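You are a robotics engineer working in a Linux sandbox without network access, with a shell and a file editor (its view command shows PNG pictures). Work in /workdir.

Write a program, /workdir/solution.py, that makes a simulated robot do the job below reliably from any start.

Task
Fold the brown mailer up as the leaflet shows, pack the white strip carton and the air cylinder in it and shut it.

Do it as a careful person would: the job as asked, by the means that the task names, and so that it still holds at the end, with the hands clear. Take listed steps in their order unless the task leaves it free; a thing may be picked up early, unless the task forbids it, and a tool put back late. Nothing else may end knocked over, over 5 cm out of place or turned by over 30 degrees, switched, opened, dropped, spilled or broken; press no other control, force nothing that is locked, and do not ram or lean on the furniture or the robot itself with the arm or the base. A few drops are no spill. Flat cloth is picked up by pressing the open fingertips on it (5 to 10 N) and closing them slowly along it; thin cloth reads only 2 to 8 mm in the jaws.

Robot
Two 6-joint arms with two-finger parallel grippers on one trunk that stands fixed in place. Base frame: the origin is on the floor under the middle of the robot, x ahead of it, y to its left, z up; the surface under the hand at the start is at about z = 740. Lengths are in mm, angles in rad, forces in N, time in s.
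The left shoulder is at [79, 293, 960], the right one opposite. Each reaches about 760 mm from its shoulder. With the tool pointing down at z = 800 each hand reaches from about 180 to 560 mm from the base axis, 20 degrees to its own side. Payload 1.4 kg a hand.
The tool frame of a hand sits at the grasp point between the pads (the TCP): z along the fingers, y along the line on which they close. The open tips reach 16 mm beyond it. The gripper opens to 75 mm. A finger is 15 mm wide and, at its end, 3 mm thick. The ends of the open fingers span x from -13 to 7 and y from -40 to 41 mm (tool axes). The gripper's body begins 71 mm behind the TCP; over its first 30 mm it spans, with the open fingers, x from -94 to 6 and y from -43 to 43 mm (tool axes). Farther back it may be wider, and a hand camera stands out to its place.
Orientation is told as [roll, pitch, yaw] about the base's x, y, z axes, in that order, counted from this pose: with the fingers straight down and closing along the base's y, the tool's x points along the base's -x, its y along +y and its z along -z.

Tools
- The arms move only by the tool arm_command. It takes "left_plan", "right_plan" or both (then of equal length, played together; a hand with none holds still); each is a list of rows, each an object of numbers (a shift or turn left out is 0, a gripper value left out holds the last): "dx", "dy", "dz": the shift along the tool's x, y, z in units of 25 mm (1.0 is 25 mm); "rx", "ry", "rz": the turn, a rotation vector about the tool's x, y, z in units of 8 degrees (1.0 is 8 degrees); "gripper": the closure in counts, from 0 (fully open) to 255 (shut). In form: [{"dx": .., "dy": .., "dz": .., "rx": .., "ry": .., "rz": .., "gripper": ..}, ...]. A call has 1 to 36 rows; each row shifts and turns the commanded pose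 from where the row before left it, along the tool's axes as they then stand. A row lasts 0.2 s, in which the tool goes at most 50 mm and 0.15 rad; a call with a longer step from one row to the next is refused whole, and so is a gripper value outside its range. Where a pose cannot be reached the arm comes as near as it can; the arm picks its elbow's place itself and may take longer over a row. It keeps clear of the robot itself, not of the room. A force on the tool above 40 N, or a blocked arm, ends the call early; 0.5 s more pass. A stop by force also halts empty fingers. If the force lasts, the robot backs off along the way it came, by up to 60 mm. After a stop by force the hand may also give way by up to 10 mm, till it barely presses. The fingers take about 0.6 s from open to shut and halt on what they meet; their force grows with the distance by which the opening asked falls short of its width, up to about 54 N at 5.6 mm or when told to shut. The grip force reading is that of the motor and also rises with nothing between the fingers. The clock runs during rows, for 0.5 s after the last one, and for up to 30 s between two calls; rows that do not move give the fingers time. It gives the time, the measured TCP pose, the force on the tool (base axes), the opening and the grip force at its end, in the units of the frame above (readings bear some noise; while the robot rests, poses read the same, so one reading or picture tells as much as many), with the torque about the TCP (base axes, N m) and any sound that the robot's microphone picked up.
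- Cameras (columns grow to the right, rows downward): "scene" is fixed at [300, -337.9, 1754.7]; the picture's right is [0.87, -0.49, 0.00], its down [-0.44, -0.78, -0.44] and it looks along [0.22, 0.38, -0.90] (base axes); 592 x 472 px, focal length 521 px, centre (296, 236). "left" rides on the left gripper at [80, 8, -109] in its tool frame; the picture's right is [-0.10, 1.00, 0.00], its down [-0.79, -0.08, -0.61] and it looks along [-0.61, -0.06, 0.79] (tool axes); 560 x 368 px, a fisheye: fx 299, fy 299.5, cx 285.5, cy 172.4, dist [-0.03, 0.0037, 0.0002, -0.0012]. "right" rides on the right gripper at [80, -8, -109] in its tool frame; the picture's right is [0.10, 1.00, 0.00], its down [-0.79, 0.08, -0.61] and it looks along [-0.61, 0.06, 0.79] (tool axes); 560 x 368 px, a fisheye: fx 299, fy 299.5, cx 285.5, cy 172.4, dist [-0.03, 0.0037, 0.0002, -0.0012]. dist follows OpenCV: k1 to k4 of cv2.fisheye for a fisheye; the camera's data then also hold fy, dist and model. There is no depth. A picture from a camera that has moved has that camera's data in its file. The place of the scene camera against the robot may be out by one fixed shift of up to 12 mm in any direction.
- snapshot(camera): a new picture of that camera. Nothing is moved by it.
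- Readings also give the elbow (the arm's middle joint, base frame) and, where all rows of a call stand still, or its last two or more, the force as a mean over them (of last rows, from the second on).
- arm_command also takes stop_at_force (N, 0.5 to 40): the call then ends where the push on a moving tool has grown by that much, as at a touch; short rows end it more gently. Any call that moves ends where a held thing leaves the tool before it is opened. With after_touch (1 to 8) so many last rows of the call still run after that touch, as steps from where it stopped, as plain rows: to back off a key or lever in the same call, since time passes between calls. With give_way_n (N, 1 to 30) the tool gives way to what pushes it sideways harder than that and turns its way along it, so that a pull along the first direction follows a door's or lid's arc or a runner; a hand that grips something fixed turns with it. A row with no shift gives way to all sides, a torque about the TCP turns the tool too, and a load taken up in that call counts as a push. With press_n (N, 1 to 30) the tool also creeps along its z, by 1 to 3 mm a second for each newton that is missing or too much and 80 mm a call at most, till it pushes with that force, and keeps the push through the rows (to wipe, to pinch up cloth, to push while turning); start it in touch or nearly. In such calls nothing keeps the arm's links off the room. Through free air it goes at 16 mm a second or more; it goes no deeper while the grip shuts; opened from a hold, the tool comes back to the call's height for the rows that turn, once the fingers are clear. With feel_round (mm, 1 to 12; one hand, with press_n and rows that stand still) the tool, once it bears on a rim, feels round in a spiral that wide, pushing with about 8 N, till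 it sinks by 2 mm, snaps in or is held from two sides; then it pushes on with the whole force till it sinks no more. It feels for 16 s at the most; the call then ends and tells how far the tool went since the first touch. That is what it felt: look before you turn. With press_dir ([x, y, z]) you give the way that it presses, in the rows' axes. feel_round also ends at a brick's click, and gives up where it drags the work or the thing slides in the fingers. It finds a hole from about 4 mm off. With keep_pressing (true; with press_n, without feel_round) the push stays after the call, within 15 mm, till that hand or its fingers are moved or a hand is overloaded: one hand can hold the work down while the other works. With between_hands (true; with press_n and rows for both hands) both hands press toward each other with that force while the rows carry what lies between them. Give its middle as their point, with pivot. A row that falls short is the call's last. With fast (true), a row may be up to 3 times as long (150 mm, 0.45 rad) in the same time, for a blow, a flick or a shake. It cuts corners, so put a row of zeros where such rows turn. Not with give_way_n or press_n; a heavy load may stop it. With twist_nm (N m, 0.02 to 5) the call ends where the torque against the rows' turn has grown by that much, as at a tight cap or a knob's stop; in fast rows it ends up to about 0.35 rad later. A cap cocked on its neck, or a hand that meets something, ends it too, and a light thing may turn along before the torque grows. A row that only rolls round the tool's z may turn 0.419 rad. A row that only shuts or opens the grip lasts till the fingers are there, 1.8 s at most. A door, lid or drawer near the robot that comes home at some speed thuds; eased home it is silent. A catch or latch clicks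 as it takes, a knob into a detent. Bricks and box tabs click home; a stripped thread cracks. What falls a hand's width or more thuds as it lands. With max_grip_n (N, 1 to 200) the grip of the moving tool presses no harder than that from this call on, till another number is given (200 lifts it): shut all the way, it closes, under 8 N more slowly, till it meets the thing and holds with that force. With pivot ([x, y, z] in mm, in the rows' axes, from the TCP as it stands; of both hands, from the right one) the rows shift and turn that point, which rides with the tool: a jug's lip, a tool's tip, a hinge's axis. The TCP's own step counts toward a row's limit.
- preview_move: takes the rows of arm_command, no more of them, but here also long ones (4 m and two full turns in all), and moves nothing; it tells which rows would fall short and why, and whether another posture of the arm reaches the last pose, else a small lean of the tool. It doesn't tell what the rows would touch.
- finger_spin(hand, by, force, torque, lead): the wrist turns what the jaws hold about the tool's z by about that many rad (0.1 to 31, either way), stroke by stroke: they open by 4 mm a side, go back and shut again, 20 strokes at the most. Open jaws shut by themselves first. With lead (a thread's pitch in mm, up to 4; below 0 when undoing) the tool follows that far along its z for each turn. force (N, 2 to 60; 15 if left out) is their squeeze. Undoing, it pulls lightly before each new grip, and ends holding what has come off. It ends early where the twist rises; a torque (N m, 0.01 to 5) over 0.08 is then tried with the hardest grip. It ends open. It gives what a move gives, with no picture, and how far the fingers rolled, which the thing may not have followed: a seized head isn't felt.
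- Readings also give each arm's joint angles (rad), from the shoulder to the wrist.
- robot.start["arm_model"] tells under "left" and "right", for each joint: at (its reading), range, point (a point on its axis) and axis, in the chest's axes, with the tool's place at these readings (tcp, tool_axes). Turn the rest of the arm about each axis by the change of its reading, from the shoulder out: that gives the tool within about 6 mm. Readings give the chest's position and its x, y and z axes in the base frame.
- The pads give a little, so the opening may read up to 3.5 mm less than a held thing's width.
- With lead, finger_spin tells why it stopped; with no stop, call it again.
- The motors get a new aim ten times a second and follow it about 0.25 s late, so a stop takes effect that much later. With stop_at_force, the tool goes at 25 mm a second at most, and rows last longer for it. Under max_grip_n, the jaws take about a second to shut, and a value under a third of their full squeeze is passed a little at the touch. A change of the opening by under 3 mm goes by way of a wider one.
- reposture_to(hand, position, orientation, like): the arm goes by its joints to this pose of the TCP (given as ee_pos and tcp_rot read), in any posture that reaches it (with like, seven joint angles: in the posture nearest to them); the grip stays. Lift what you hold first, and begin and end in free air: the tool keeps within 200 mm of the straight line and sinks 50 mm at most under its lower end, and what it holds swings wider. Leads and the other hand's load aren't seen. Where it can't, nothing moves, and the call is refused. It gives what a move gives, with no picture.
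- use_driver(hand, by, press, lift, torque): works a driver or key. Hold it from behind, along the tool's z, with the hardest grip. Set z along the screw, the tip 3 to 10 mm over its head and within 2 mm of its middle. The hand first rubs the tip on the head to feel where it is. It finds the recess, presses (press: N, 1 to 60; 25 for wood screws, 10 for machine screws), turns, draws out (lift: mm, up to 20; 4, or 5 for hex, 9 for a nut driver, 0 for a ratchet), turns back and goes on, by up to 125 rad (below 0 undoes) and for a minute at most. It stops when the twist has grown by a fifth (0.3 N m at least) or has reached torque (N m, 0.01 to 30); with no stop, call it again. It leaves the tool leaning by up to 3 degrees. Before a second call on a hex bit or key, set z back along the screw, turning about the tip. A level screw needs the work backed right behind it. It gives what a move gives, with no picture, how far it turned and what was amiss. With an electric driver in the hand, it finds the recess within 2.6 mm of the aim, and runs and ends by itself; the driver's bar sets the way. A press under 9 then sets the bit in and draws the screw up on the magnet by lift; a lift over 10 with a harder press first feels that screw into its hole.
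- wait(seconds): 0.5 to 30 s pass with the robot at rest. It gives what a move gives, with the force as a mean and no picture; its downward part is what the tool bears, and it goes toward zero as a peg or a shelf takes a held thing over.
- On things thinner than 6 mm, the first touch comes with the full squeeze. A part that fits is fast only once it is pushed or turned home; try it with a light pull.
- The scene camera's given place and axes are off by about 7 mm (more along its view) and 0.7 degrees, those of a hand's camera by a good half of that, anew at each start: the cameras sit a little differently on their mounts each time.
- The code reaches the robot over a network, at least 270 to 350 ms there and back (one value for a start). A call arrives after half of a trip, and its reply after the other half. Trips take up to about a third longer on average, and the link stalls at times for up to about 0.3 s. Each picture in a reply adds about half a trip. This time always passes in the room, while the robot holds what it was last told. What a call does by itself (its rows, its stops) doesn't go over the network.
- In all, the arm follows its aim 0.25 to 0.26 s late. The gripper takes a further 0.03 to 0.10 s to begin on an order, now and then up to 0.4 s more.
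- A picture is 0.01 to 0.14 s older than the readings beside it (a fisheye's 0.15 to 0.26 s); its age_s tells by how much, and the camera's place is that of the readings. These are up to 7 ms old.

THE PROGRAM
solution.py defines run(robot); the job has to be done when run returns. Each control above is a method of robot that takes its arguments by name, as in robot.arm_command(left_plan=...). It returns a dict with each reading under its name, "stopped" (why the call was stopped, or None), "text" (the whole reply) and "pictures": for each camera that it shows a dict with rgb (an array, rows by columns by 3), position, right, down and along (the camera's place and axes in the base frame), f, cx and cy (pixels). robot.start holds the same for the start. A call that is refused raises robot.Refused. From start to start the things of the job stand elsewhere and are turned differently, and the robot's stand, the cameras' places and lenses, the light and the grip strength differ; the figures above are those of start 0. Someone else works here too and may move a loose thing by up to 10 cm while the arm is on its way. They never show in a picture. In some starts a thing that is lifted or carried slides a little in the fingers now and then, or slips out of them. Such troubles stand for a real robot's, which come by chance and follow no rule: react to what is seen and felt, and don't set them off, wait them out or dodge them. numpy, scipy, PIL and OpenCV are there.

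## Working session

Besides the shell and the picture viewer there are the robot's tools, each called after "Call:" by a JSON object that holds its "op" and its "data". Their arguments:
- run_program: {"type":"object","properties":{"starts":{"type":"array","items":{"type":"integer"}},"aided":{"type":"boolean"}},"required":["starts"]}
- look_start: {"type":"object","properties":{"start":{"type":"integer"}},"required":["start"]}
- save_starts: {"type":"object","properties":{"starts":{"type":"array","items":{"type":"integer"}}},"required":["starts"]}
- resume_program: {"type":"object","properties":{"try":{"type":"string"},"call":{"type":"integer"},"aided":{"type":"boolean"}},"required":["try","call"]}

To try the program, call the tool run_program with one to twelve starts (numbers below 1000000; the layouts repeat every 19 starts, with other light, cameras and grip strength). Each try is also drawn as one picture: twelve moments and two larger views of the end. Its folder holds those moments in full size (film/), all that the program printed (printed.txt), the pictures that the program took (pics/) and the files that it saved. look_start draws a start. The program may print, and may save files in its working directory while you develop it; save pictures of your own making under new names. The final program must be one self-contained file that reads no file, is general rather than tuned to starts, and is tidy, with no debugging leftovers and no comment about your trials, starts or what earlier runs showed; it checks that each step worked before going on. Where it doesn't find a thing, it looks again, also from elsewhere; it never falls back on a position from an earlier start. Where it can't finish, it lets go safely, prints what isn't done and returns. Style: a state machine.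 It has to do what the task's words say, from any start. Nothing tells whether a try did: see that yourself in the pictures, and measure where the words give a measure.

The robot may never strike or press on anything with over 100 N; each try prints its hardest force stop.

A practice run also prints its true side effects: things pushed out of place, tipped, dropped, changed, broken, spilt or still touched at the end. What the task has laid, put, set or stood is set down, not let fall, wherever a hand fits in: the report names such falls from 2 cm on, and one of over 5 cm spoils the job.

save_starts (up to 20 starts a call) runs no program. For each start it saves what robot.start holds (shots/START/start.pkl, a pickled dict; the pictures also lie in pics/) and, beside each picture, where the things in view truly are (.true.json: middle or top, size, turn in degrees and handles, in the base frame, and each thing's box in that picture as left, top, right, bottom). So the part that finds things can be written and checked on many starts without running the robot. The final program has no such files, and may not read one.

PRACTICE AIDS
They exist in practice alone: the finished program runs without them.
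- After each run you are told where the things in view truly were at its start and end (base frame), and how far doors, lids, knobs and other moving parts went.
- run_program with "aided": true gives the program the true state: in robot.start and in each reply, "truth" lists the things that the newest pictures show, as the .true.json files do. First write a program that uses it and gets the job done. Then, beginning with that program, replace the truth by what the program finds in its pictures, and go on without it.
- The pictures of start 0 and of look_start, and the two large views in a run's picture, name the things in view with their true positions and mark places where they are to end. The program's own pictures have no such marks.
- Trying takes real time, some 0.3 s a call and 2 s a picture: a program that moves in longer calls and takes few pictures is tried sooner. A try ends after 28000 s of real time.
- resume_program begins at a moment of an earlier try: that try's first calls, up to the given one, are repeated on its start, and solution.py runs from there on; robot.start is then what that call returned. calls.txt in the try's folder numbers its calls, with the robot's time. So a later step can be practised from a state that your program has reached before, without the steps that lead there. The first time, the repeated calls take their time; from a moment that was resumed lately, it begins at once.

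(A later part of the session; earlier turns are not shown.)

```bash
cd /workdir && wc src/*.py && cat mk.sh && cat src/a_geo.py src/b_arm.py
```

```text
  147   506  3550 src/a_geo.py
  298  1888 14574 src/b_arm.py
   35   297  2063 src/c_box.py
  331  2488 18846 src/d_see.py
   96   861  6785 src/dev.py
  901  6365 51911 src/e_job.py
 1808 12405 97729 total
#!/bin/bash
# mk.sh FIRST LAST [run call]   (- for none)
q() { [ "$1" = "-" ] && echo None || echo "'$1'"; }
(cat src/[a-y]_*.py | sed 's/#% //'; cat src/dev.py; [ -f src/over.py ] && cat src/over.py
echo "FIRST=$(q "$1"); LAST=$(q "$2"); RESUME=${3:+('$3',$4)}${3:+ or }None") > solution.py; python3 -c "import solution"; date
import collections
import contextlib
import functools
import itertools
import math
import re

import cv2
import numpy as np
from scipy import ndimage
from scipy.optimize import least_squares

HANDS = ('left', 'right')
OTHER = {'left': 'right', 'right': 'left'}
SIGN = {'left': 1, 'right': -1}
TABLE = 740.0


class Trouble(Exception):
    """A step did not work."""


class Blocked(Trouble):
    """The robot took an arm for blocked and let up."""


class Slip(Trouble):
    """A carried thing left the jaws."""


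# ---------------------------------------------------------------- geometry

DOWN = np.diag([-1.0, 1.0, -1.0])


def sind(deg):
    return math.sin(math.radians(deg))


def cosd(deg):
    return math.cos(math.radians(deg))


def wrap(deg, period=360):
    return (deg + period / 2) % period - period / 2


def unit(v):
    v = np.asarray(v, float)
    return v / np.linalg.norm(v)


def rot(v):
    return cv2.Rodrigues(np.asarray(v, float).reshape(3, 1))[0]


def rotvec(R):
    w = np.array([R[2, 1] - R[1, 2], R[0, 2] - R[2, 0], R[1, 0] - R[0, 1]]) / 2
    s, c = np.linalg.norm(w), (np.trace(R) - 1) / 2
    if s < 1e-6:
        return w if c > 0 else cv2.Rodrigues(np.ascontiguousarray(R))[0].ravel()
    return w * math.atan2(s, c) / s


def rx(deg):
    return rot([math.radians(deg), 0, 0])


def ry(deg):
    return rot([0, math.radians(deg), 0])


def rz(deg):
    return rot([0, 0, math.radians(deg)])


def pose(p=(0, 0, 0), R=None):
    T = np.eye(4)
    T[:3, 3] = p
    if R is not None:
        T[:3, :3] = R
    return T


def on_table(x, y, yaw):
    return pose((x, y, TABLE), rz(yaw))


def yaw_of(T):
    return math.degrees(math.atan2(T[1, 0], T[0, 0]))


def inv(T):
    return pose(-T[:3, :3].T @ T[:3, 3], T[:3, :3].T)


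def apply(T, P):
    return np.asarray(P, float) @ T[:3, :3].T + T[:3, 3]


def twist(v):
    return pose(v[:3], rot(v[3:6]))


def about(point, axis, deg):
    p = np.asarray(point, float)
    R = rot(math.radians(deg) * unit(axis))
    return pose(p - R @ p, R)


def blend(A, B, s):
    return pose(A[:3, 3] + s * (B[:3, 3] - A[:3, 3]), A[:3, :3] @ rot(s * rotvec(A[:3, :3].T @ B[:3, :3])))


def gap(A, B):
    return np.linalg.norm(A[:3, 3] - B[:3, 3]), np.linalg.norm(rotvec(A[:3, :3].T @ B[:3, :3]))


def aim(heading=0, tilt=0, roll=0):
    """A hand's orientation: turned by heading, the fingers swung forward by tilt and to the left by roll."""
    return rz(heading) @ ry(-tilt) @ rx(roll) @ DOWN


def lean(deg, heading=0, tilt=0, back=0):
    """The same, with the hand then leant back toward -x and out toward +y."""
    return rx(-deg) @ ry(-back) @ aim(heading, tilt)


def lens(picture, P):
    """Pixels of points given in the camera's own axes."""
    x, y, z = P[..., 0], P[..., 1], P[..., 2]
    if picture.get('model') == 'fisheye':
        r = np.hypot(x, y)
        a, k = np.arctan2(r, z), picture['dist']
        s = a * (1 + a * a * (k[0] + a * a * (k[1] + a * a * (k[2] + a * a * k[3])))) / np.maximum(r, 1e-9)
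        return np.stack([picture['cx'] + picture['f'] * x * s, picture['cy'] + picture['fy'] * y * s], -1)
    return np.stack([picture['cx'] + picture['f'] * x / z, picture['cy'] + picture['f'] * y / z], -1)


def cam_pose(picture):
    u, _, vt = np.linalg.svd(np.array([picture['right'], picture['down'], picture['along']]).T)
    return pose(picture['position'], u @ vt)


def read_pose(reading, hand):
    a = reading[hand + '_tcp_rot']
    return pose(reading[hand + '_ee_pos'], rot([0, 0, a[2]]) @ rot([0, a[1], 0]) @ rot([a[0], 0, 0]) @ DOWN)
# ---------------------------------------------------------------- the arms

JOINTS = [0, 1, 3, 4, 5, 6]
TIP = np.array([0, 0, 16.0])
OPEN = 75.0
EASY_JOINTS = np.array([0, .5, 1.5, 1.1, 1.57, 0])
HAND_CORNERS = [(x, y, z) for x, ys, z in ((96, 18, -117), (-94, 44, -56), (6, 44, -82), (-45, 30, -190)) for y in (ys, -ys)]
HAND_EDGES = np.vstack([np.linspace(a, b, 12) for a, b in (((-8, 0, 16), (-94, 0, -56)), ((6, 0, 16), (6, 0, -82)))])
SHOULDERS = 172                # how far forward the robot's shoulder beam comes, with a margin
GIVE = 1 / np.array([80, 80, 80, 10, 10, 10.0]) + [.001, .001, .001, .009, .009, .009]    # rad per N m
LINK_WEIGHTS = np.array([1.47, .98, .47, .4, .7])[:, None] * [0, 0, -9.81e-3]
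# An arm's errors: joint offsets, the camera's mount, the arm's mount and the sag of each joint.
ERROR_MEAN = np.r_[np.zeros(18), np.radians([0, .07, .05, .4, 0, 0])]
ERROR_SIGMA = np.r_[.02, .02, .02, .08, .04, .08, 3, 3, 7, .006, .006, .006, 20, 20, 10, .012, .012, .003,
                    np.radians([.01, .04, .06, .15, .15, .1])]


class Chain:
    """Kinematics of one arm, in the base frame."""

    def __init__(self, model, chest):
        self.q0 = np.array(model['at'])[JOINTS]
        self.lo, self.hi = np.array(model['range'])[JOINTS].T
        self.points = np.array(model['point'])[JOINTS] + chest
        self.axes = np.array([unit(model['axis'][j]) for j in JOINTS])
        u, _, vt = np.linalg.svd(np.array(model['tool_axes']).T)
        self.tool = pose(np.array(model['tcp']) + chest, u @ vt)

    def frames(self, q):
        R, t = np.eye(3), np.zeros(3)
        points, axes = [], []
        for p, a, d in zip(self.points, self.axes, q - self.q0):
            points.append(R @ p + t)
            axes.append(R @ a)
            S = rot(a * d)
            t = t + R @ (p - S @ p)
            R = R @ S
        return pose(t, R) @ self.tool, np.array(points), np.array(axes)

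    def fk(self, q):
        return self.frames(q)[0]

    def ik(self, T, at, q, lo, hi):
        """Joint angles for a pose, and what is left over (mm, rad). At a joint's end the point `at` counts most."""
        q, goal = np.clip(q, lo, hi), apply(T, at)
        for _ in range(40):
            F, points, axes = self.frames(q)
            P = apply(F, at)
            e = np.r_[goal - P, 40 * rotvec(T[:3, :3] @ F[:3, :3].T)]
            J = np.vstack([np.cross(axes, P - points).T, 40 * axes.T])
            for _ in range(3):
                d = np.linalg.solve(J.T @ J + 10 * np.eye(6), J.T @ e)
                stuck = (q <= lo) & (d < 0) | (q >= hi) & (d > 0)
                if not stuck.any():
                    break
                J[:, stuck] = 0
            if np.abs(d).max() < 5e-5:
                break
            q = np.clip(q + d * min(1.0, 0.3 / np.abs(d).max()), lo, hi)
        return q, (np.linalg.norm(e[:3]), np.linalg.norm(e[3:]) / 40)


class Model:
    """Where a hand and its camera truly are for given joint readings."""

    def __init__(self, start, hand):
        self.chain = Chain(start['arm_model'][hand], np.array(start['chest position']))
        self.lens = inv(read_pose(start, hand)) @ cam_pose(start['pictures'][hand])
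        self.root = pose(self.chain.points[0])
        self.error = ERROR_MEAN.copy()

    def load(self, q):
        F, points, axes = self.chain.frames(q)
        centres = np.vstack([(points[1:5] + points[2:6]) / 2, apply(F, [-35, 0, -85])])
        return np.array([np.cross(centres[max(j - 1, 0):] - points[j], LINK_WEIGHTS[max(j - 1, 0):]).sum(0) @ axes[j]
                         for j in range(6)])

    def mount(self, e):
        return self.root @ twist(e[12:18]) @ inv(self.root)

    def tool(self, q, e=None, load=None):
        e = self.error if e is None else e
        load = self.load(q) if load is None else load
        return self.mount(e) @ self.chain.fk(q + e[:6] + e[18:] * load)

    def camera(self, e=None):
        return self.lens @ twist((self.error if e is None else e)[6:12])

    def solve(self, way, q):
        """Joint readings that truly bring the hand to the way, and by how much they miss it (mm, rad)."""
        c, e = self.chain, self.error
        shift = e[:6] + e[18:] * self.load(q)
        q, miss = c.ik(inv(self.mount(e)) @ way.T, way.at, q + shift, c.lo + shift + .03, c.hi + shift - .03)
        return q - e[:6] - e[18:] * self.load(q - shift), miss

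    def command(self, way, q):
        """The pose to ask for so that the soft arm comes to the way and pushes there as it says."""
        q, miss = self.solve(way, q)
        F, points, axes = self.chain.frames(q)
        torque = np.cross(axes, apply(F, way.at) - points) @ way.push / 1000
        return q, self.chain.fk(q + torque * GIVE), miss


class Way:
    """A hand's pose, told by the place P of its point `at`, with the push of that point and the jaws' width."""

    def __init__(self, P, R, at=TIP, push=(0, 0, 0), width=None):
        self.P, self.at, self.push = (np.array(v, float) for v in (P, at, push))
        self.R, self.width = R, width

    @property
    def T(self):
        return pose(self.P - self.R @ self.at, self.R)

    def but(self, **changes):
        return Way(**{**self.__dict__, **changes})

    def shifted(self, x=0, y=0, z=0):
        return self.but(P=self.P + (x, y, z))

    def by_tip(self):
        """The same pose, told by the fingertips and without its push."""
        return Way(apply(self.T, TIP), self.R, width=self.width)

    def moved(self, X):
        return Way(apply(X, self.P), X[:3, :3] @ self.R, self.at, X[:3, :3] @ self.push, self.width)

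    def sided(self, hand):
        """The way itself for the left hand, its mirror image for the right."""
        S = np.diag([1.0, SIGN[hand], 1])
        return Way(S @ self.P, S @ self.R @ S, S @ self.at, S @ self.push, self.width)

    def toward(self, other, s):
        at = self.at + s * (other.at - self.at)
        a, b = apply(self.T, at), apply(other.T, at)
        return Way(a + s * (b - a), self.R @ rot(s * rotvec(self.R.T @ other.R)), at,
                   self.push + s * (other.push - self.push), other.width)


class Arms:
    """Moves the hands through ways given in the base frame."""

    def __init__(self, robot):
        self.robot, self.reading, self.clicks = robot, robot.start, 0
        self.model = {h: Model(robot.start, h) for h in HANDS}
        self.way, self.q, self.asked = {}, {}, {}
        for h in HANDS:
            self.sync(h)

    def joints(self, hand):
        return np.array(self.reading[hand + '_joint angles'])[JOINTS]

    def tool(self, hand):
        return self.model[hand].tool(self.joints(hand))

    def width(self, hand):
        return self.reading[hand + '_width']

    def lag(self, hand):
        """How far the hand's point is from where it was sent."""
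        way = self.way[hand]
        return way.P - apply(self.tool(hand), way.at)

    def sync(self, hand):
        T = self.tool(hand)
        self.way[hand], self.q[hand] = Way(apply(T, TIP), T[:3, :3]), self.joints(hand)
        self.asked[hand] = read_pose(self.reading, hand)

    def span(self, hand, P):
        """The distance of points from the arm's upright first axis."""
        return np.linalg.norm((P - self.model[hand].root[:3, 3])[..., :2], axis=-1)

    def stance(self, hand, P, heading=None):
        """A hand's easy orientation at P: upright when near, leaning toward its shoulder when far."""
        out = P - self.model[hand].root[:3, 3]
        bearing = math.degrees(math.atan2(out[1], out[0]))
        tilt = np.clip((self.span(hand, P) - 410) / 4, 0, 50)
        return rz(bearing) @ ry(-tilt) @ aim(-bearing / 2 if heading is None else heading - bearing)

    def reaches(self, hand, way, margin=0):
        """Whether the hand gets there with some travel left in each joint, and clear of the robot's shoulders."""
        model = self.model[hand]
        q, miss = model.solve(way, EASY_JOINTS)
        spare = np.minimum(q - model.chain.lo, model.chain.hi - q).min()
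        return miss[0] < 1 and miss[1] < .01 and spare > .12 and q[2] > .55 and apply(way.T, HAND_CORNERS)[:, 0].min() > SHOULDERS + margin

    def rows(self, paths, step, turn):
        """For each hand the (way, joints, pose to ask for) of every row; the hands take each leg together."""
        rows = {h: [(self.way[h], self.q[h], self.asked[h])] for h in paths}
        for k in range(max(map(len, paths.values()))):
            legs = {h: (rows[h][-1][0], path[min(k, len(path) - 1)]) for h, path in paths.items()}
            count = 1
            for h, (a, b) in legs.items():
                far, angle = gap(rows[h][-1][2], self.model[h].command(b, rows[h][-1][1])[1])
                count = max(count, np.linalg.norm(apply(a.T, b.at) - b.P) / step, gap(a.T, b.T)[1] / turn,
                            far / 42, angle / .13, np.linalg.norm(a.push - b.push) / 4)
            count = math.ceil(count - 1e-6)
            for i in range(count):
                ends, parts = {}, 1
                for h, (a, b) in legs.items():
                    way = a.toward(b, (i + 1) / count)
                    q, asked, miss = self.model[h].command(way, rows[h][-1][1])
                    self.missed(h, miss)
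                    far, angle = gap(rows[h][-1][2], asked)
                    ends[h], parts = (way, q, rows[h][-1][2], asked), max(parts, int(max(far / 49, angle / .148)) + 1)
                for h, (way, q, before, asked) in ends.items():
                    rows[h] += [(way, q, blend(before, asked, (j + 1) / parts)) for j in range(parts)]
        return {h: r[1:] for h, r in rows.items()}

    def missed(self, hand, miss):
        if miss[0] > 15 or miss[1] > .5:
            raise Trouble(f'a pose is out of the {hand} arm\'s reach')

    def go(self, paths, step=35, turn=0.12, rest=0, retries=3, keep=False, **options):
        """Takes hands through their ways. With keep, a held thing that leaves the jaws ends the move."""
        rows = {h: r + r[-1:] * rest for h, r in self.rows(paths, step, turn).items()}
        while all(rows.values()):
            before = {h: [self.asked[h]] + [row[2] for row in r] for h, r in rows.items()}
            self.reading = self.robot.arm_command(**{h + '_plan': [self.row(h, *row) for row in r[:36]] for h, r in rows.items()}, **options)
            self.clicks += 'click' in self.reading['text']
            if self.reading['stopped']:
                rest_of = self.recover(rows, retries, keep)
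                return self.go(rest_of, step, turn, rest, retries - 1, keep, **options)
            done = 36
            for key, text in self.reading.items():
                if 'out of reach' in key:
                    done = self.fell_short(key.split()[0], text, before)
            rows = {h: r[done:] for h, r in rows.items()}

    def fell_short(self, hand, text, asked):
        """A row that fell short ends its call. A little is let pass; gives the number of rows that ran."""
        done = int(re.search(r'row (\d+)', text)[1])
        short = [float(v) for v in re.search(r'short by ([\d.]+) mm and ([\d.]+)', text).groups()]
        self.asked.update({h: poses[done] for h, poses in asked.items()})
        row = gap(asked[hand][done - 1], asked[hand][done])
        self.asked[hand] = blend(asked[hand][done], asked[hand][done - 1], min(1, max(short[0] / (row[0] + 1), short[1] / (row[1] + .02))))
        if short[0] > 25 or short[1] > .2:
            for h in asked:
                self.sync(h)
            raise Trouble(f'a pose is out of the {hand} arm\'s reach ({text})')
        return done

    def recover(self, rows, retries, keep):
        """After a stop both hands have let up. One that pinned the work presses again. Gives the ways that are left."""
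        why = self.reading['stopped']
        number, let_go = re.search(r'row (\d+)', why), 'left the tool' in why
        pressing = {h: self.way[h] for h in HANDS if h not in rows and self.presses(h)}
        for h in HANDS:
            self.sync(h)
        if let_go and keep:
            raise Slip('a thing slipped out of the jaws')
        if not (retries and (let_go or any(f'({h} hand)' in why for h in pressing))):
            raise (Blocked if 'blocked' in why else Trouble)(f'a move was cut short ({why})')
        for h, way in pressing.items():
            self.press(h, way)
        done = int(number[1]) if number else 36
        return {h: [row[0] for row in r[min(max(done - 2, 0), len(r) - 1):]] for h, r in rows.items()}

    def presses(self, hand):
        return bool(self.way[hand].push[2] < -10)

    def press(self, hand, way):
        """Sets a hand down on the work and builds up its push, less of it if the robot takes the arm for blocked."""
        for share in (1, .85, .7):
            with contextlib.suppress(Blocked):
                return self.go({hand: [way.but(push=(0, 0, 0)), way.but(push=share * way.push)]}, step=5, retries=0)
        raise Trouble(f'the {hand} hand could not pin the mailer')

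    def travel(self, hand, way, **how):
        """Goes straight to a way, turning the hand the way round that its wrist allows."""
        model, here = self.model[hand], self.way[hand].but(push=(0, 0, 0))
        q = (model.solve(way, EASY_JOINTS)[0] + self.q[hand]) / 2
        half = here.toward(way, .5)
        half = min([half, half.but(R=half.R @ rz(180))], key=lambda w: gap(w.T, model.chain.fk(q))[1])
        self.go({hand: [half, way]}, **how)

    def row(self, hand, way, q, asked):
        D = inv(self.asked[hand]) @ asked
        v = np.r_[D[:3, 3] / 25, rotvec(D[:3, :3]) / math.radians(8)]
        row = dict(zip(('dx', 'dy', 'dz', 'rx', 'ry', 'rz'), v.round(5).tolist()))
        if way.width is not None:
            row['gripper'] = round(255 * (1 - way.width / OPEN))
        self.way[hand], self.q[hand], self.asked[hand] = way, q, asked
        return row

    def anchor(self):
        """Sets the commanded poses anew, as they creep over many relative steps. The hands must be in free air."""
        for h in HANDS:
            R = self.asked[h][:3, :3] @ DOWN
            angles = [math.atan2(R[2, 1], R[2, 2]), -math.asin(R[2, 0]), math.atan2(R[1, 0], R[0, 0])]
            try:
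                self.reading = self.robot.reposture_to(hand=h, position=self.asked[h][:3, 3].tolist(), orientation=angles,
                                                       like=self.reading[h + '_joint angles'])
            except self.robot.Refused:
                pass

    def wait(self, seconds):
        self.reading = self.robot.wait(seconds=seconds)
```

```bash
cd /workdir && cat src/c_box.py src/d_see.py
```

```text
# ---------------------------------------------------------------- the mailer

# The mailer in its own frame: origin under the middle of the base, x toward the lid, y to the left.
CARD = 2.6
ITEMS = {'carton': (150, 45, 20), 'cylinder': (113, 32, 19)}
ITEM_HAND = {'carton': 'right', 'cylinder': 'left'}
def mirrored(points):
    return [(x, -y) for x, y in reversed(points)]
def band(x0, x1, y):
    return [(x0, -y), (x1, -y), (x1, y), (x0, y)]
def make_panels():
    """name: (parent, a point of the crease, its axis, outline), all as the blank lies flat."""
    P = {'base': (None, (0, 0), (0, 0), band(-59, 59, 103.4)),
         'front': ('base', (-59, 0), (0, 1), band(-121.5, -59, 100)),
         'back': ('base', (59, 0), (0, -1), band(59, 122, 100)),
         'lid': ('back', (122, 0), (0, -1), band(122, 237, 92)),
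         'flap': ('lid', (237, 0), (0, -1), [(237, -88), (275, -88), (288, -83), (293, -70), (293, 70), (288, 83), (275, 88), (237, 88)])}
    ear = [(62, 100), (119, 100), (119, 132), (106, 155), (65, 155), (62, 152)]
    left = {'front ear': ('front', 100, [(-x, y) for x, y in reversed(ear)]),
            'back ear': ('back', 100, ear),
            'outer': ('base', 103.4, [(-59, 103.4), (59, 103.4), (59, 166.4), (-59, 166.4)]),
            'top': ('{} outer', 166.4, [(-54, 166.4), (54, 166.4), (54, 173.2), (-54, 173.2)]),
            'inner': ('{} top', 173.2, [(-54, 173.2), (54, 173.2), (54, 234.7), (-54, 234.7)]),
            'wing': ('lid', 92, [(126, 92), (229, 92), (211, 145), (174, 145), (156, 135), (140, 122), (129, 106)])}
    for side, s in (('left', 1), ('right', -1)):
        for name, (parent, y, outline) in left.items():
            P[f'{side} {name}'] = (parent.format(side), (0, s * y), (s, 0), outline if s > 0 else mirrored(outline))
    return P
PANELS = make_panels()
def panel_poses(angles):
    T = {'base': np.eye(4)}
    for name, (parent, point, axis, _) in PANELS.items():
        if parent:
            T[name] = T[parent] @ about((*point, CARD / 2), (*axis, 0), angles.get(name, 0))
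    return T


# ---------------------------------------------------------------- the pictures

DESK = np.array([(x, y, TABLE) for x, y in [(260, -330), (420, -330), (570, -330), (570, 0), (570, 380), (420, 380), (260, 380), (260, 0)]])
FINGER_ENDS = np.array([[6, 39.3, 15.5], [6, -39.3, 15.5]])
HAND_BALLS = [(0, 38, 10, 12), (0, -38, 10, 12), (-15, 40, -22, 30), (-15, -40, -22, 30), (-15, 25, -65, 38), (-15, -25, -65, 38), (-68, 25, -65, 42),
              (-68, -25, -65, 42), (-45, 0, -120, 42), (-45, 0, -170, 42), (5, 0, -120, 16), (30, 0, -120, 16), (55, 0, -120, 16), (83, 0, -118, 27)]
# What is printed on each item's top: its size, its blue patches and its dark patches (x0, x1, y0, y1, depth of shade).
PRINTS = {'carton': ((148, 42), [(-75, -52, -23, 23, 1)],
                     [(-75, -52, -23, 23, .3), (-44, 67, 4, 14, .8), (-44, 26, -13, -7, .3), (35, 64, -17, -3, .8)]),
          'cylinder': ((90, 30), [(-33, -25, -4, 4, 1), (25, 33, -4, 4, 1)],
                       [(-46, 46, -16, 16, .2), (-20, 20, -7, 7, 0), (-17, 17, -4, 4, .35), (-46, -38, -16, 16, 1), (38, 46, -16, 16, 1)])}


def make_rims(step=6):
    """Points along the outline of each panel as the blank lies flat: panel number, place and outward normal."""
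    rims = []
    for k, (_, _, _, outline) in enumerate(PANELS.values()):
        corners = np.c_[outline, np.zeros(len(outline))]
        for a, b in zip(corners, np.roll(corners, -1, axis=0)):
            count = round(np.linalg.norm(b - a) / step)
            rims += [(k, a + (b - a) * (i + .5) / count, np.cross(unit(b - a), (0, 0, 1))) for i in range(count) if count > 1]
    return [np.array(column) for column in zip(*rims)]


RIM_PANEL, RIM_POINT, RIM_NORMAL = make_rims()


def placed(box, angles, panels, points):
    """Where points of the flat blank come to be, each on its panel."""
    T = (box @ np.array(list(panel_poses(angles).values())))[panels]
    return np.einsum('nij,nj->ni', T[:, :3, :3], points) + T[:, :3, 3]


def sample(image, uv):
    uv = uv.astype(np.float32)
    return cv2.remap(image, uv[..., 0], uv[..., 1], cv2.INTER_LINEAR)


def likeness(image, pattern, least):
    """Normalised correlation at each place, in which a contrast below `least` counts for little."""
    pattern = pattern - pattern.mean()
    mean = cv2.blur(image, pattern.shape[::-1])
    spread = np.maximum(cv2.blur(image * image, pattern.shape[::-1]) - mean * mean, 0) + least ** 2
    return np.maximum(cv2.filter2D(image, -1, pattern), 0) / np.sqrt(spread * pattern.size * (pattern ** 2).sum())


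def paint(size, patches, grain):
    x, y = np.meshgrid(*[(np.arange(4 * n) + .5 - 2 * n) * grain / 4 for n in 2 * (np.array(size) / grain / 2).astype(int) + 1])
    image = np.zeros(x.shape, np.float32)
    for x0, x1, y0, y1, shade in patches:
        image[(x0 < x) & (x < x1) & (y0 < y) & (y < y1)] = shade
    return cv2.resize(cv2.GaussianBlur(image, (0, 0), 6 / grain), None, fx=.25, fy=.25, interpolation=cv2.INTER_AREA)


class View:
    """A picture with its camera's pose. `card` is 1 where card shows, -1 where none does and 0 where that can't be told."""

    def __init__(self, picture, T, limbs):
        self.picture, self.T, self.shape = picture, T, picture['rgb'].shape[:2]
        hidden = np.zeros(self.shape, np.uint8)
        for *centre, radius in limbs:
            P = apply(inv(T), centre)
            if P[2] > 1.5 * radius:
                cv2.circle(hidden, lens(picture, P).astype(int).tolist(), int(picture['f'] * (radius + 6) / P[2]), 1, -1)
        self.free = hidden == 0
        rgb = picture['rgb'].astype(np.float32) + 1
        desk = rgb[(self.fill([self.pixels(DESK)]) > 0) & self.free]
        desk = desk if len(desk) > 5000 else rgb.reshape(-1, 3)
        desk = desk[desk[:, 0] > .6 * np.percentile(desk[:, 0], 85)]
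        warmth = np.log(desk[:, 0] / desk[:, 2])
        self.rgb = rgb / np.median(desk[warmth < np.percentile(warmth, 10) + .12], axis=0).astype(np.float32) + .04
        self.warmth = np.log(self.rgb[..., 0] / self.rgb[..., 2])
        card = np.clip((cv2.GaussianBlur(self.warmth, (0, 0), .7) - .2) / .12, -1, 1)
        self.card = card * (self.free & np.where(card > 0, self.rgb[..., 0] > .2, self.rgb.max(-1) > .5))

    def pixels(self, P):
        return lens(self.picture, apply(inv(self.T), P))

    def fill(self, polygons):
        mask = np.zeros(self.shape, np.uint8)
        for uv in polygons:
            cv2.fillPoly(mask, [np.clip(uv * 16, -1e5, 1e5).astype(np.int32)], 1, shift=4)
        return mask

    def cover(self, box, angles):
        """The mailer's silhouette."""
        uv = self.pixels(placed(box, angles, OUTLINE_PANEL, OUTLINE_POINT))
        return self.fill(np.split(uv, np.flatnonzero(np.diff(OUTLINE_PANEL)) + 1))

    def rim(self, box, angles):
        """The points that make up the silhouette: their panels, places, pixels and outward normals in the picture."""
        at = lambda shift: self.pixels(placed(box, angles, RIM_PANEL, RIM_POINT + shift))
        uv = at(0)
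        normal = (at(np.cross(RIM_NORMAL, (0, 0, 1))) - uv) @ [[0, -1], [1, 0]]
        normal *= (np.sign(((at(RIM_NORMAL) - uv) * normal).sum(1)) / (np.linalg.norm(normal, axis=1) + 1e-9))[:, None]
        face = (((at((0, 0, CARD)) - uv) * normal).sum(1) > 0)[:, None] * np.array([0, 0, CARD])
        uv = at(face)
        covered = sample(self.cover(box, angles), uv[:, None] + normal[:, None] * np.array([-4, 2.5, 5])[:, None])
        keep = (covered == (1, 0, 0)).all(1)
        return RIM_PANEL[keep], (RIM_POINT + face)[keep], uv[keep], normal[keep]

    def shown(self, box, angles):
        """The share of the silhouette that no arm hides."""
        return sample(np.uint8(self.free), self.rim(box, angles)[2][None]).mean()

    def edges(self, box, angles, reach):
        """The same, with the pixels at which the card is seen to end, up to `reach` pixels away."""
        panels, points, uv, normal = self.rim(box, angles)
        if not len(uv):
            return panels, points, uv, normal
        steps = np.arange(-reach - 4, reach + 4.1, .5)
        line = uv[:, None] + normal[:, None] * steps[:, None]
        card, blue = sample(self.card, line), sample(np.ascontiguousarray(self.rgb[..., 2]), line)
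        drop = ndimage.correlate1d(card, np.r_[np.ones(6), 0, -np.ones(6)] / 12)[:, 8:-8]
        i, j = np.arange(len(uv)), (drop - .1 * np.abs(steps[8:-8]) / reach).argmax(1) + 8
        rise = np.maximum(np.diff(blue[i[:, None], j[:, None] + np.arange(-5, 6)]), 0) ** 2
        found = uv + normal * (steps[j] + rise @ np.arange(-2.25, 2.3, .5) / (rise.sum(1) + 1e-9))[:, None]
        keep = (card[i, j - 5] > .5) & (card[i, j + 5] < -.5) & (blue[i, j + 5] > 1.15 * blue[i, j - 5])
        return panels[keep], points[keep], found[keep], normal[keep]

    def search(self, layers, score, centre, reach, yaws, grain):
        """The pose on a level plane, near the centre, at which the score of the turned top view is highest."""
        half = int((reach + 80) / grain)
        steps = np.arange(-2 * half, 2 * half + 1) * grain / 2
        uv = self.pixels(np.dstack([*np.meshgrid(steps, steps), np.zeros((len(steps),) * 2)]) + centre)
        tops = [cv2.GaussianBlur(sample(layer.astype(np.float32), uv), (0, 0), .8) for layer in layers]
        near = np.hypot(*np.meshgrid(steps[::2], steps[::2])) < reach
        best = []
        for yaw in yaws:
            turn = 2 * rz(yaw)[:2, :2]
            warp = np.c_[turn, 2 * half - turn @ (half, half)]
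            scores = near * score(*[cv2.warpAffine(top, warp, near.shape, flags=cv2.WARP_INVERSE_MAP | cv2.INTER_LINEAR) for top in tops])
            _, value, _, at = cv2.minMaxLoc(scores)
            best.append((value, *(centre + rz(yaw) @ np.r_[np.subtract(at, half), 0] * grain)[:2], yaw))
        value, x, y, yaw = max(best)
        return value, on_table(x, y, yaw)

    def find_blank(self, grain=6):
        """The flat blank's rough pose, or None."""
        shape = np.zeros((91, 111), np.uint8)
        for _, _, _, outline in PANELS.values():
            cv2.fillPoly(shape, [(16 * (np.array(outline) / grain + (55, 45))).astype(np.int32)], 1, shift=4)
        pattern = 2 * shape.astype(np.float32) - cv2.dilate(shape, np.ones((9, 9)))
        score = lambda card: cv2.filter2D(card, -1, pattern / np.abs(pattern).sum(), borderType=cv2.BORDER_CONSTANT)
        value, T = self.search([self.card], score, (380, 0, TABLE), 480, range(0, 360, 4), grain)
        return T if value > .55 else None

    def find_item(self, name, near, reach, level=0):
        """How well the item's print is matched near a point of the table, and at which pose."""
        size, blue, dark = PRINTS[name]
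        layers = [np.clip(-self.warmth - .08, 0, .6) * self.free, np.clip(1.2 - self.rgb[..., 2], 0, 1) * self.free]
        def best(centre, reach, yaws, grain):
            patterns = [paint(size, patches, grain) for patches in (blue, dark)]
            score = lambda a, b: np.sqrt(likeness(a, patterns[0], .03) * likeness(b, patterns[1], .05))
            return self.search(layers, score, (*centre[:2], TABLE + level + ITEMS[name][2]), reach, yaws, grain)
        T = best(near, reach, range(0, 360, 10), 3)[1]
        return best(T[:3, 3], 26, yaw_of(T) + np.arange(-7.5, 7.6, 1.5), 1.25)

    def bare(self):
        """Where the picture shows bare table."""
        light = cv2.GaussianBlur(self.rgb.mean(-1), (0, 0), 1)
        rough = cv2.morphologyEx(light, cv2.MORPH_GRADIENT, np.ones((3, 3)))
        return ndimage.median_filter(self.free & (light > .6) & (rough < .07) & (cv2.blur(np.ptp(self.rgb, axis=-1), (3, 3)) < .12), 3)

    def finger_end(self, uv):
        """The pixel at which the dark finger ends that is expected near uv, or None."""
        x0, y0, zoom = int(uv[0]) - 28, int(uv[1]) - 24, 4
        grey = cv2.resize(self.rgb[y0:y0 + 60, x0:x0 + 56].max(-1), None, fx=zoom, fy=zoom, interpolation=cv2.INTER_CUBIC)
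        dark, light = np.percentile(grey[-8 * zoom:], 10), np.percentile(grey[:30 * zoom], 20)
        for _ in range(2):
            blobs = ndimage.label(grey < (dark + light) / 2)[0]
            if light < 1.5 * dark + .08 or not blobs[-1].any():
                return None
            ys, xs = np.nonzero(blobs == np.bincount(blobs[-1][blobs[-1] > 0]).argmax())
            top, xs = ys.min(), xs[ys < ys.min() + 3 * zoom]
            if top < 5 * zoom or np.ptp(xs) > 10 * zoom:
                return None
            light = np.median(grey[top - 4 * zoom:top - 2 * zoom, max(0, int(xs.mean()) - 3 * zoom):int(xs.mean()) + 3 * zoom])
        return np.array([x0 + (xs.mean() + .5) / zoom - .5, y0 + top / zoom - .5])


def make_outlines(step=30):
    points = [(k, (*p, CARD / 2)) for k, (_, _, _, outline) in enumerate(PANELS.values()) for a, b in zip(outline, outline[1:] + outline[:1])
              for p in np.linspace(a, b, math.ceil(math.dist(a, b) / step), endpoint=False)]
    return [np.array(column) for column in zip(*points)]


OUTLINE_PANEL, OUTLINE_POINT = make_outlines()


def settle(views, state, size, coarse=True):
    """Fits the mailer to the views. state(u) is its pose and its angles, where u is expected to lie within about 1 of zero.

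    Gives u, its covariance, and the share of the visible outline that the picture bears out.
    """
    u = np.zeros(size)
    if coarse:
        def overlap(v):
            return sum((view.card * view.cover(*state(v))).sum() for view in views) - 15 * v @ v
        best = overlap(u)
        for step in (1, .5, .25, .12):
            for _ in range(6):
                before = best
                for change in np.vstack([np.eye(size), -np.eye(size)]) * step:
                    value = overlap(u + change)
                    if value > best:
                        best, u = value, u + change
                if best == before:
                    break
    for reach in (10, 6, 4, 3):
        found = [(view, *view.edges(*state(u), reach)) for view in views]
        def misfit(v):
            box, angles = state(v)
            return np.concatenate([((view.pixels(placed(box, angles, panels, points)) - uv) * normal).sum(1)
                                   for view, panels, points, uv, normal in found])
        for _ in range(3):
            r = misfit(u)
            J = np.array([misfit(u + d) - r for d in 1e-3 * np.eye(size)]).T / 1e-3
            weight = .5 / (1 + (r / (reach / 4)) ** 2)
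            covariance = np.linalg.inv(J.T * weight @ J + np.eye(size))
            u = u - covariance @ (J.T * weight @ r + u)
    visible = sum((np.abs(sample(view.card, (uv + 3 * normal)[None])) > .5).sum() for view in views
                  for _, _, uv, normal in [view.rim(*state(u))] if len(uv))
    return u, covariance, (np.abs(r) < 1.5).sum() / max(visible, 30)


def sighting(view, box):
    """The flat blank's pose in the camera's axes and a square root of its weight, or None if it shows too little."""
    _, _, uv, normal = view.rim(box, {})
    if len(uv) < 40:
        return None
    card, centre = cv2.GaussianBlur(view.card, (0, 0), 3), np.array(view.shape[::-1]) / 2
    shifts = np.array([(x, y) for x in range(-54, 55, 3) for y in range(-54, 55, 3)])
    options = []
    for roll in range(-9, 10, 3):
        inside, outside = [centre + (uv + d * normal - centre) @ rz(roll)[:2, :2].T + shifts[:, None] for d in (-5, 5)]
        scores = (sample(card, inside) - sample(card, outside)).sum(1)
        options.append((scores.max(), roll, *shifts[scores.argmax()] / view.picture['f']))
    _, roll, right, down = max(options)
    X = pose(R=rot([-down, right, 0]) @ rz(roll)) @ inv(view.T) @ box
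    sigma = np.array([20, 20, 20, .08, .08, .08])
    u, covariance, share = settle([view], lambda u: (view.T @ twist(u * sigma) @ X, {}), 6, coarse=False)
    covariance = covariance * np.outer(sigma, sigma) + np.diag([.5, .5, .5, .002, .002, .002]) ** 2
    return (twist(u * sigma) @ X, np.linalg.cholesky(np.linalg.inv(covariance)).T) if share > .6 else None


class Eyes:
    """Takes pictures and finds out where the cameras and hands truly are."""

    def __init__(self, arms):
        self.arms = arms
        self.scene = cam_pose(arms.robot.start['pictures']['scene'])
        self.clutter = self.room = False
        self.wide = None

    def note_room(self, room):
        """Adds pixels of the scene camera that show the table, or the flat things of the job."""
        self.room = self.room | room
        self.wide = cv2.distanceTransform(np.uint8(self.room), cv2.DIST_L2, 3)

    def clear(self, P, margin=0):
        """Whether the scene camera has seen past these points, and so many pixels round them."""
        return sample(self.wide, lens(self.arms.robot.start['pictures']['scene'], apply(inv(self.scene), P))[None])[0] > margin + .5

    def risk(self, way):
        """How much of a hand would be low over the table where something may stand."""
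        P = apply(way.T, [np.add(ball[:3], ball[3] * d) for ball in HAND_BALLS for d in np.vstack([np.eye(3), -np.eye(3)])])
        return (np.clip(TABLE + 110 - P[:, 2], 0, 50) / 50) @ ~self.clear(P, 5)

    def limbs(self, hand):
        """Balls that cover an arm."""
        points = self.arms.model[hand].chain.frames(self.arms.joints(hand))[1]
        balls = [(*P, radius) for k, radius in ((1, 55), (2, 62), (3, 62), (4, 55)) for P in np.linspace(points[k], points[k + 1], 9)]
        return balls + [(*apply(self.arms.tool(hand), ball[:3]), ball[3]) for ball in HAND_BALLS]

    def shade(self, balls):
        """The share of the table that these balls hide from the scene camera."""
        eye, balls = self.scene[:3, 3], np.array(balls)
        rays = [unit(np.subtract((x, y, TABLE), eye)) for x in range(200, 601, 25) for y in range(-400, 401, 25)]
        return np.mean([(np.linalg.norm(np.cross(balls[:, :3] - eye, ray), axis=1) < balls[:, 3]).any() for ray in rays])

    def look(self, camera):
        picture = self.arms.robot.snapshot(camera=camera)['pictures'][camera]
        limbs = [ball for h in HANDS if h != camera for ball in self.limbs(h)]
        if camera in HANDS:
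            return View(picture, self.arms.tool(camera) @ self.arms.model[camera].camera(), limbs)
        view = View(picture, self.scene, limbs)
        view.card[self.clutter] = 0
        return view

    def calibrate(self, box, scene, shots):
        """Fits the errors of arms and cameras to views of the flat blank, (hand, joints, view) each. Gives the blank's pose."""
        models, given = self.arms.model, cam_pose(scene.picture)
        ends = {}
        for h in HANDS:
            views = [view for hand, _, view in shots if hand == h]
            for k, uv in enumerate(lens(views[0].picture, apply(inv(models[h].lens), FINGER_ENDS))):
                found = [end for view in views for end in [view.finger_end(uv)] if end is not None]
                if found:
                    ends[h, k] = views[0].picture, np.median(found, axis=0)
        def unpack(u):
            errors = {h: ERROR_MEAN + ERROR_SIGMA * u[9 + 24 * k:33 + 24 * k] for k, h in enumerate(HANDS)}
            return box @ pose((50 * u[0], 50 * u[1], 0), rz(5 * u[2])), given @ twist(u[3:9] * [8, 8, 14, .012, .012, .012]), errors
        def misfit(u):
            blank, camera, errors = unpack(u)
            parts = [u] + [3 * (lens(picture, apply(inv(models[h].camera(errors[h])), FINGER_ENDS[k])) - uv) for (h, k), (picture, uv) in ends.items()]
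            for h, q, load, (X, weight) in seen:
                E = inv(models[h].tool(q, errors[h], load) @ models[h].camera(errors[h]) if h else camera) @ blank @ inv(X)
                parts.append(weight @ np.r_[E[:3, 3], rotvec(E[:3, :3])])
            return np.concatenate(parts)
        u = np.zeros(57)
        for _ in range(2):
            seen = [(h, q, h and models[h].load(q), found) for h, q, view in [(None, None, scene)] + shots
                    for found in [sighting(view, unpack(u)[0])] if found]
            fit = least_squares(misfit, u, loss='soft_l1', f_scale=2, ftol=1e-3)
            u = fit.x
            blank, scene.T, errors = unpack(u)
            for h, q, view in shots:
                view.T = models[h].tool(q, errors[h]) @ models[h].camera(errors[h])
        counts = [sum(s[0] == h for s in seen) for h in (None, *HANDS)]
        #% print('calibrate', counts, len(ends), 'cost %.0f' % fit.cost, 'prior %.0f' % (u @ u), 'worst %.1f' % np.abs(fit.fun[57:]).max())
        if counts[0] < 1 or min(counts[1:]) < 4 or fit.cost > 150:
            return None
        self.scene = scene.T
        self.clutter = cv2.dilate(((scene.card > 0) > cv2.dilate(scene.cover(blank, {}), np.ones((9, 9)))).astype(np.uint8), np.ones((5, 5))) > 0
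        for h in HANDS:
            models[h].error = errors[h]
            self.arms.sync(h)
        return blank
```

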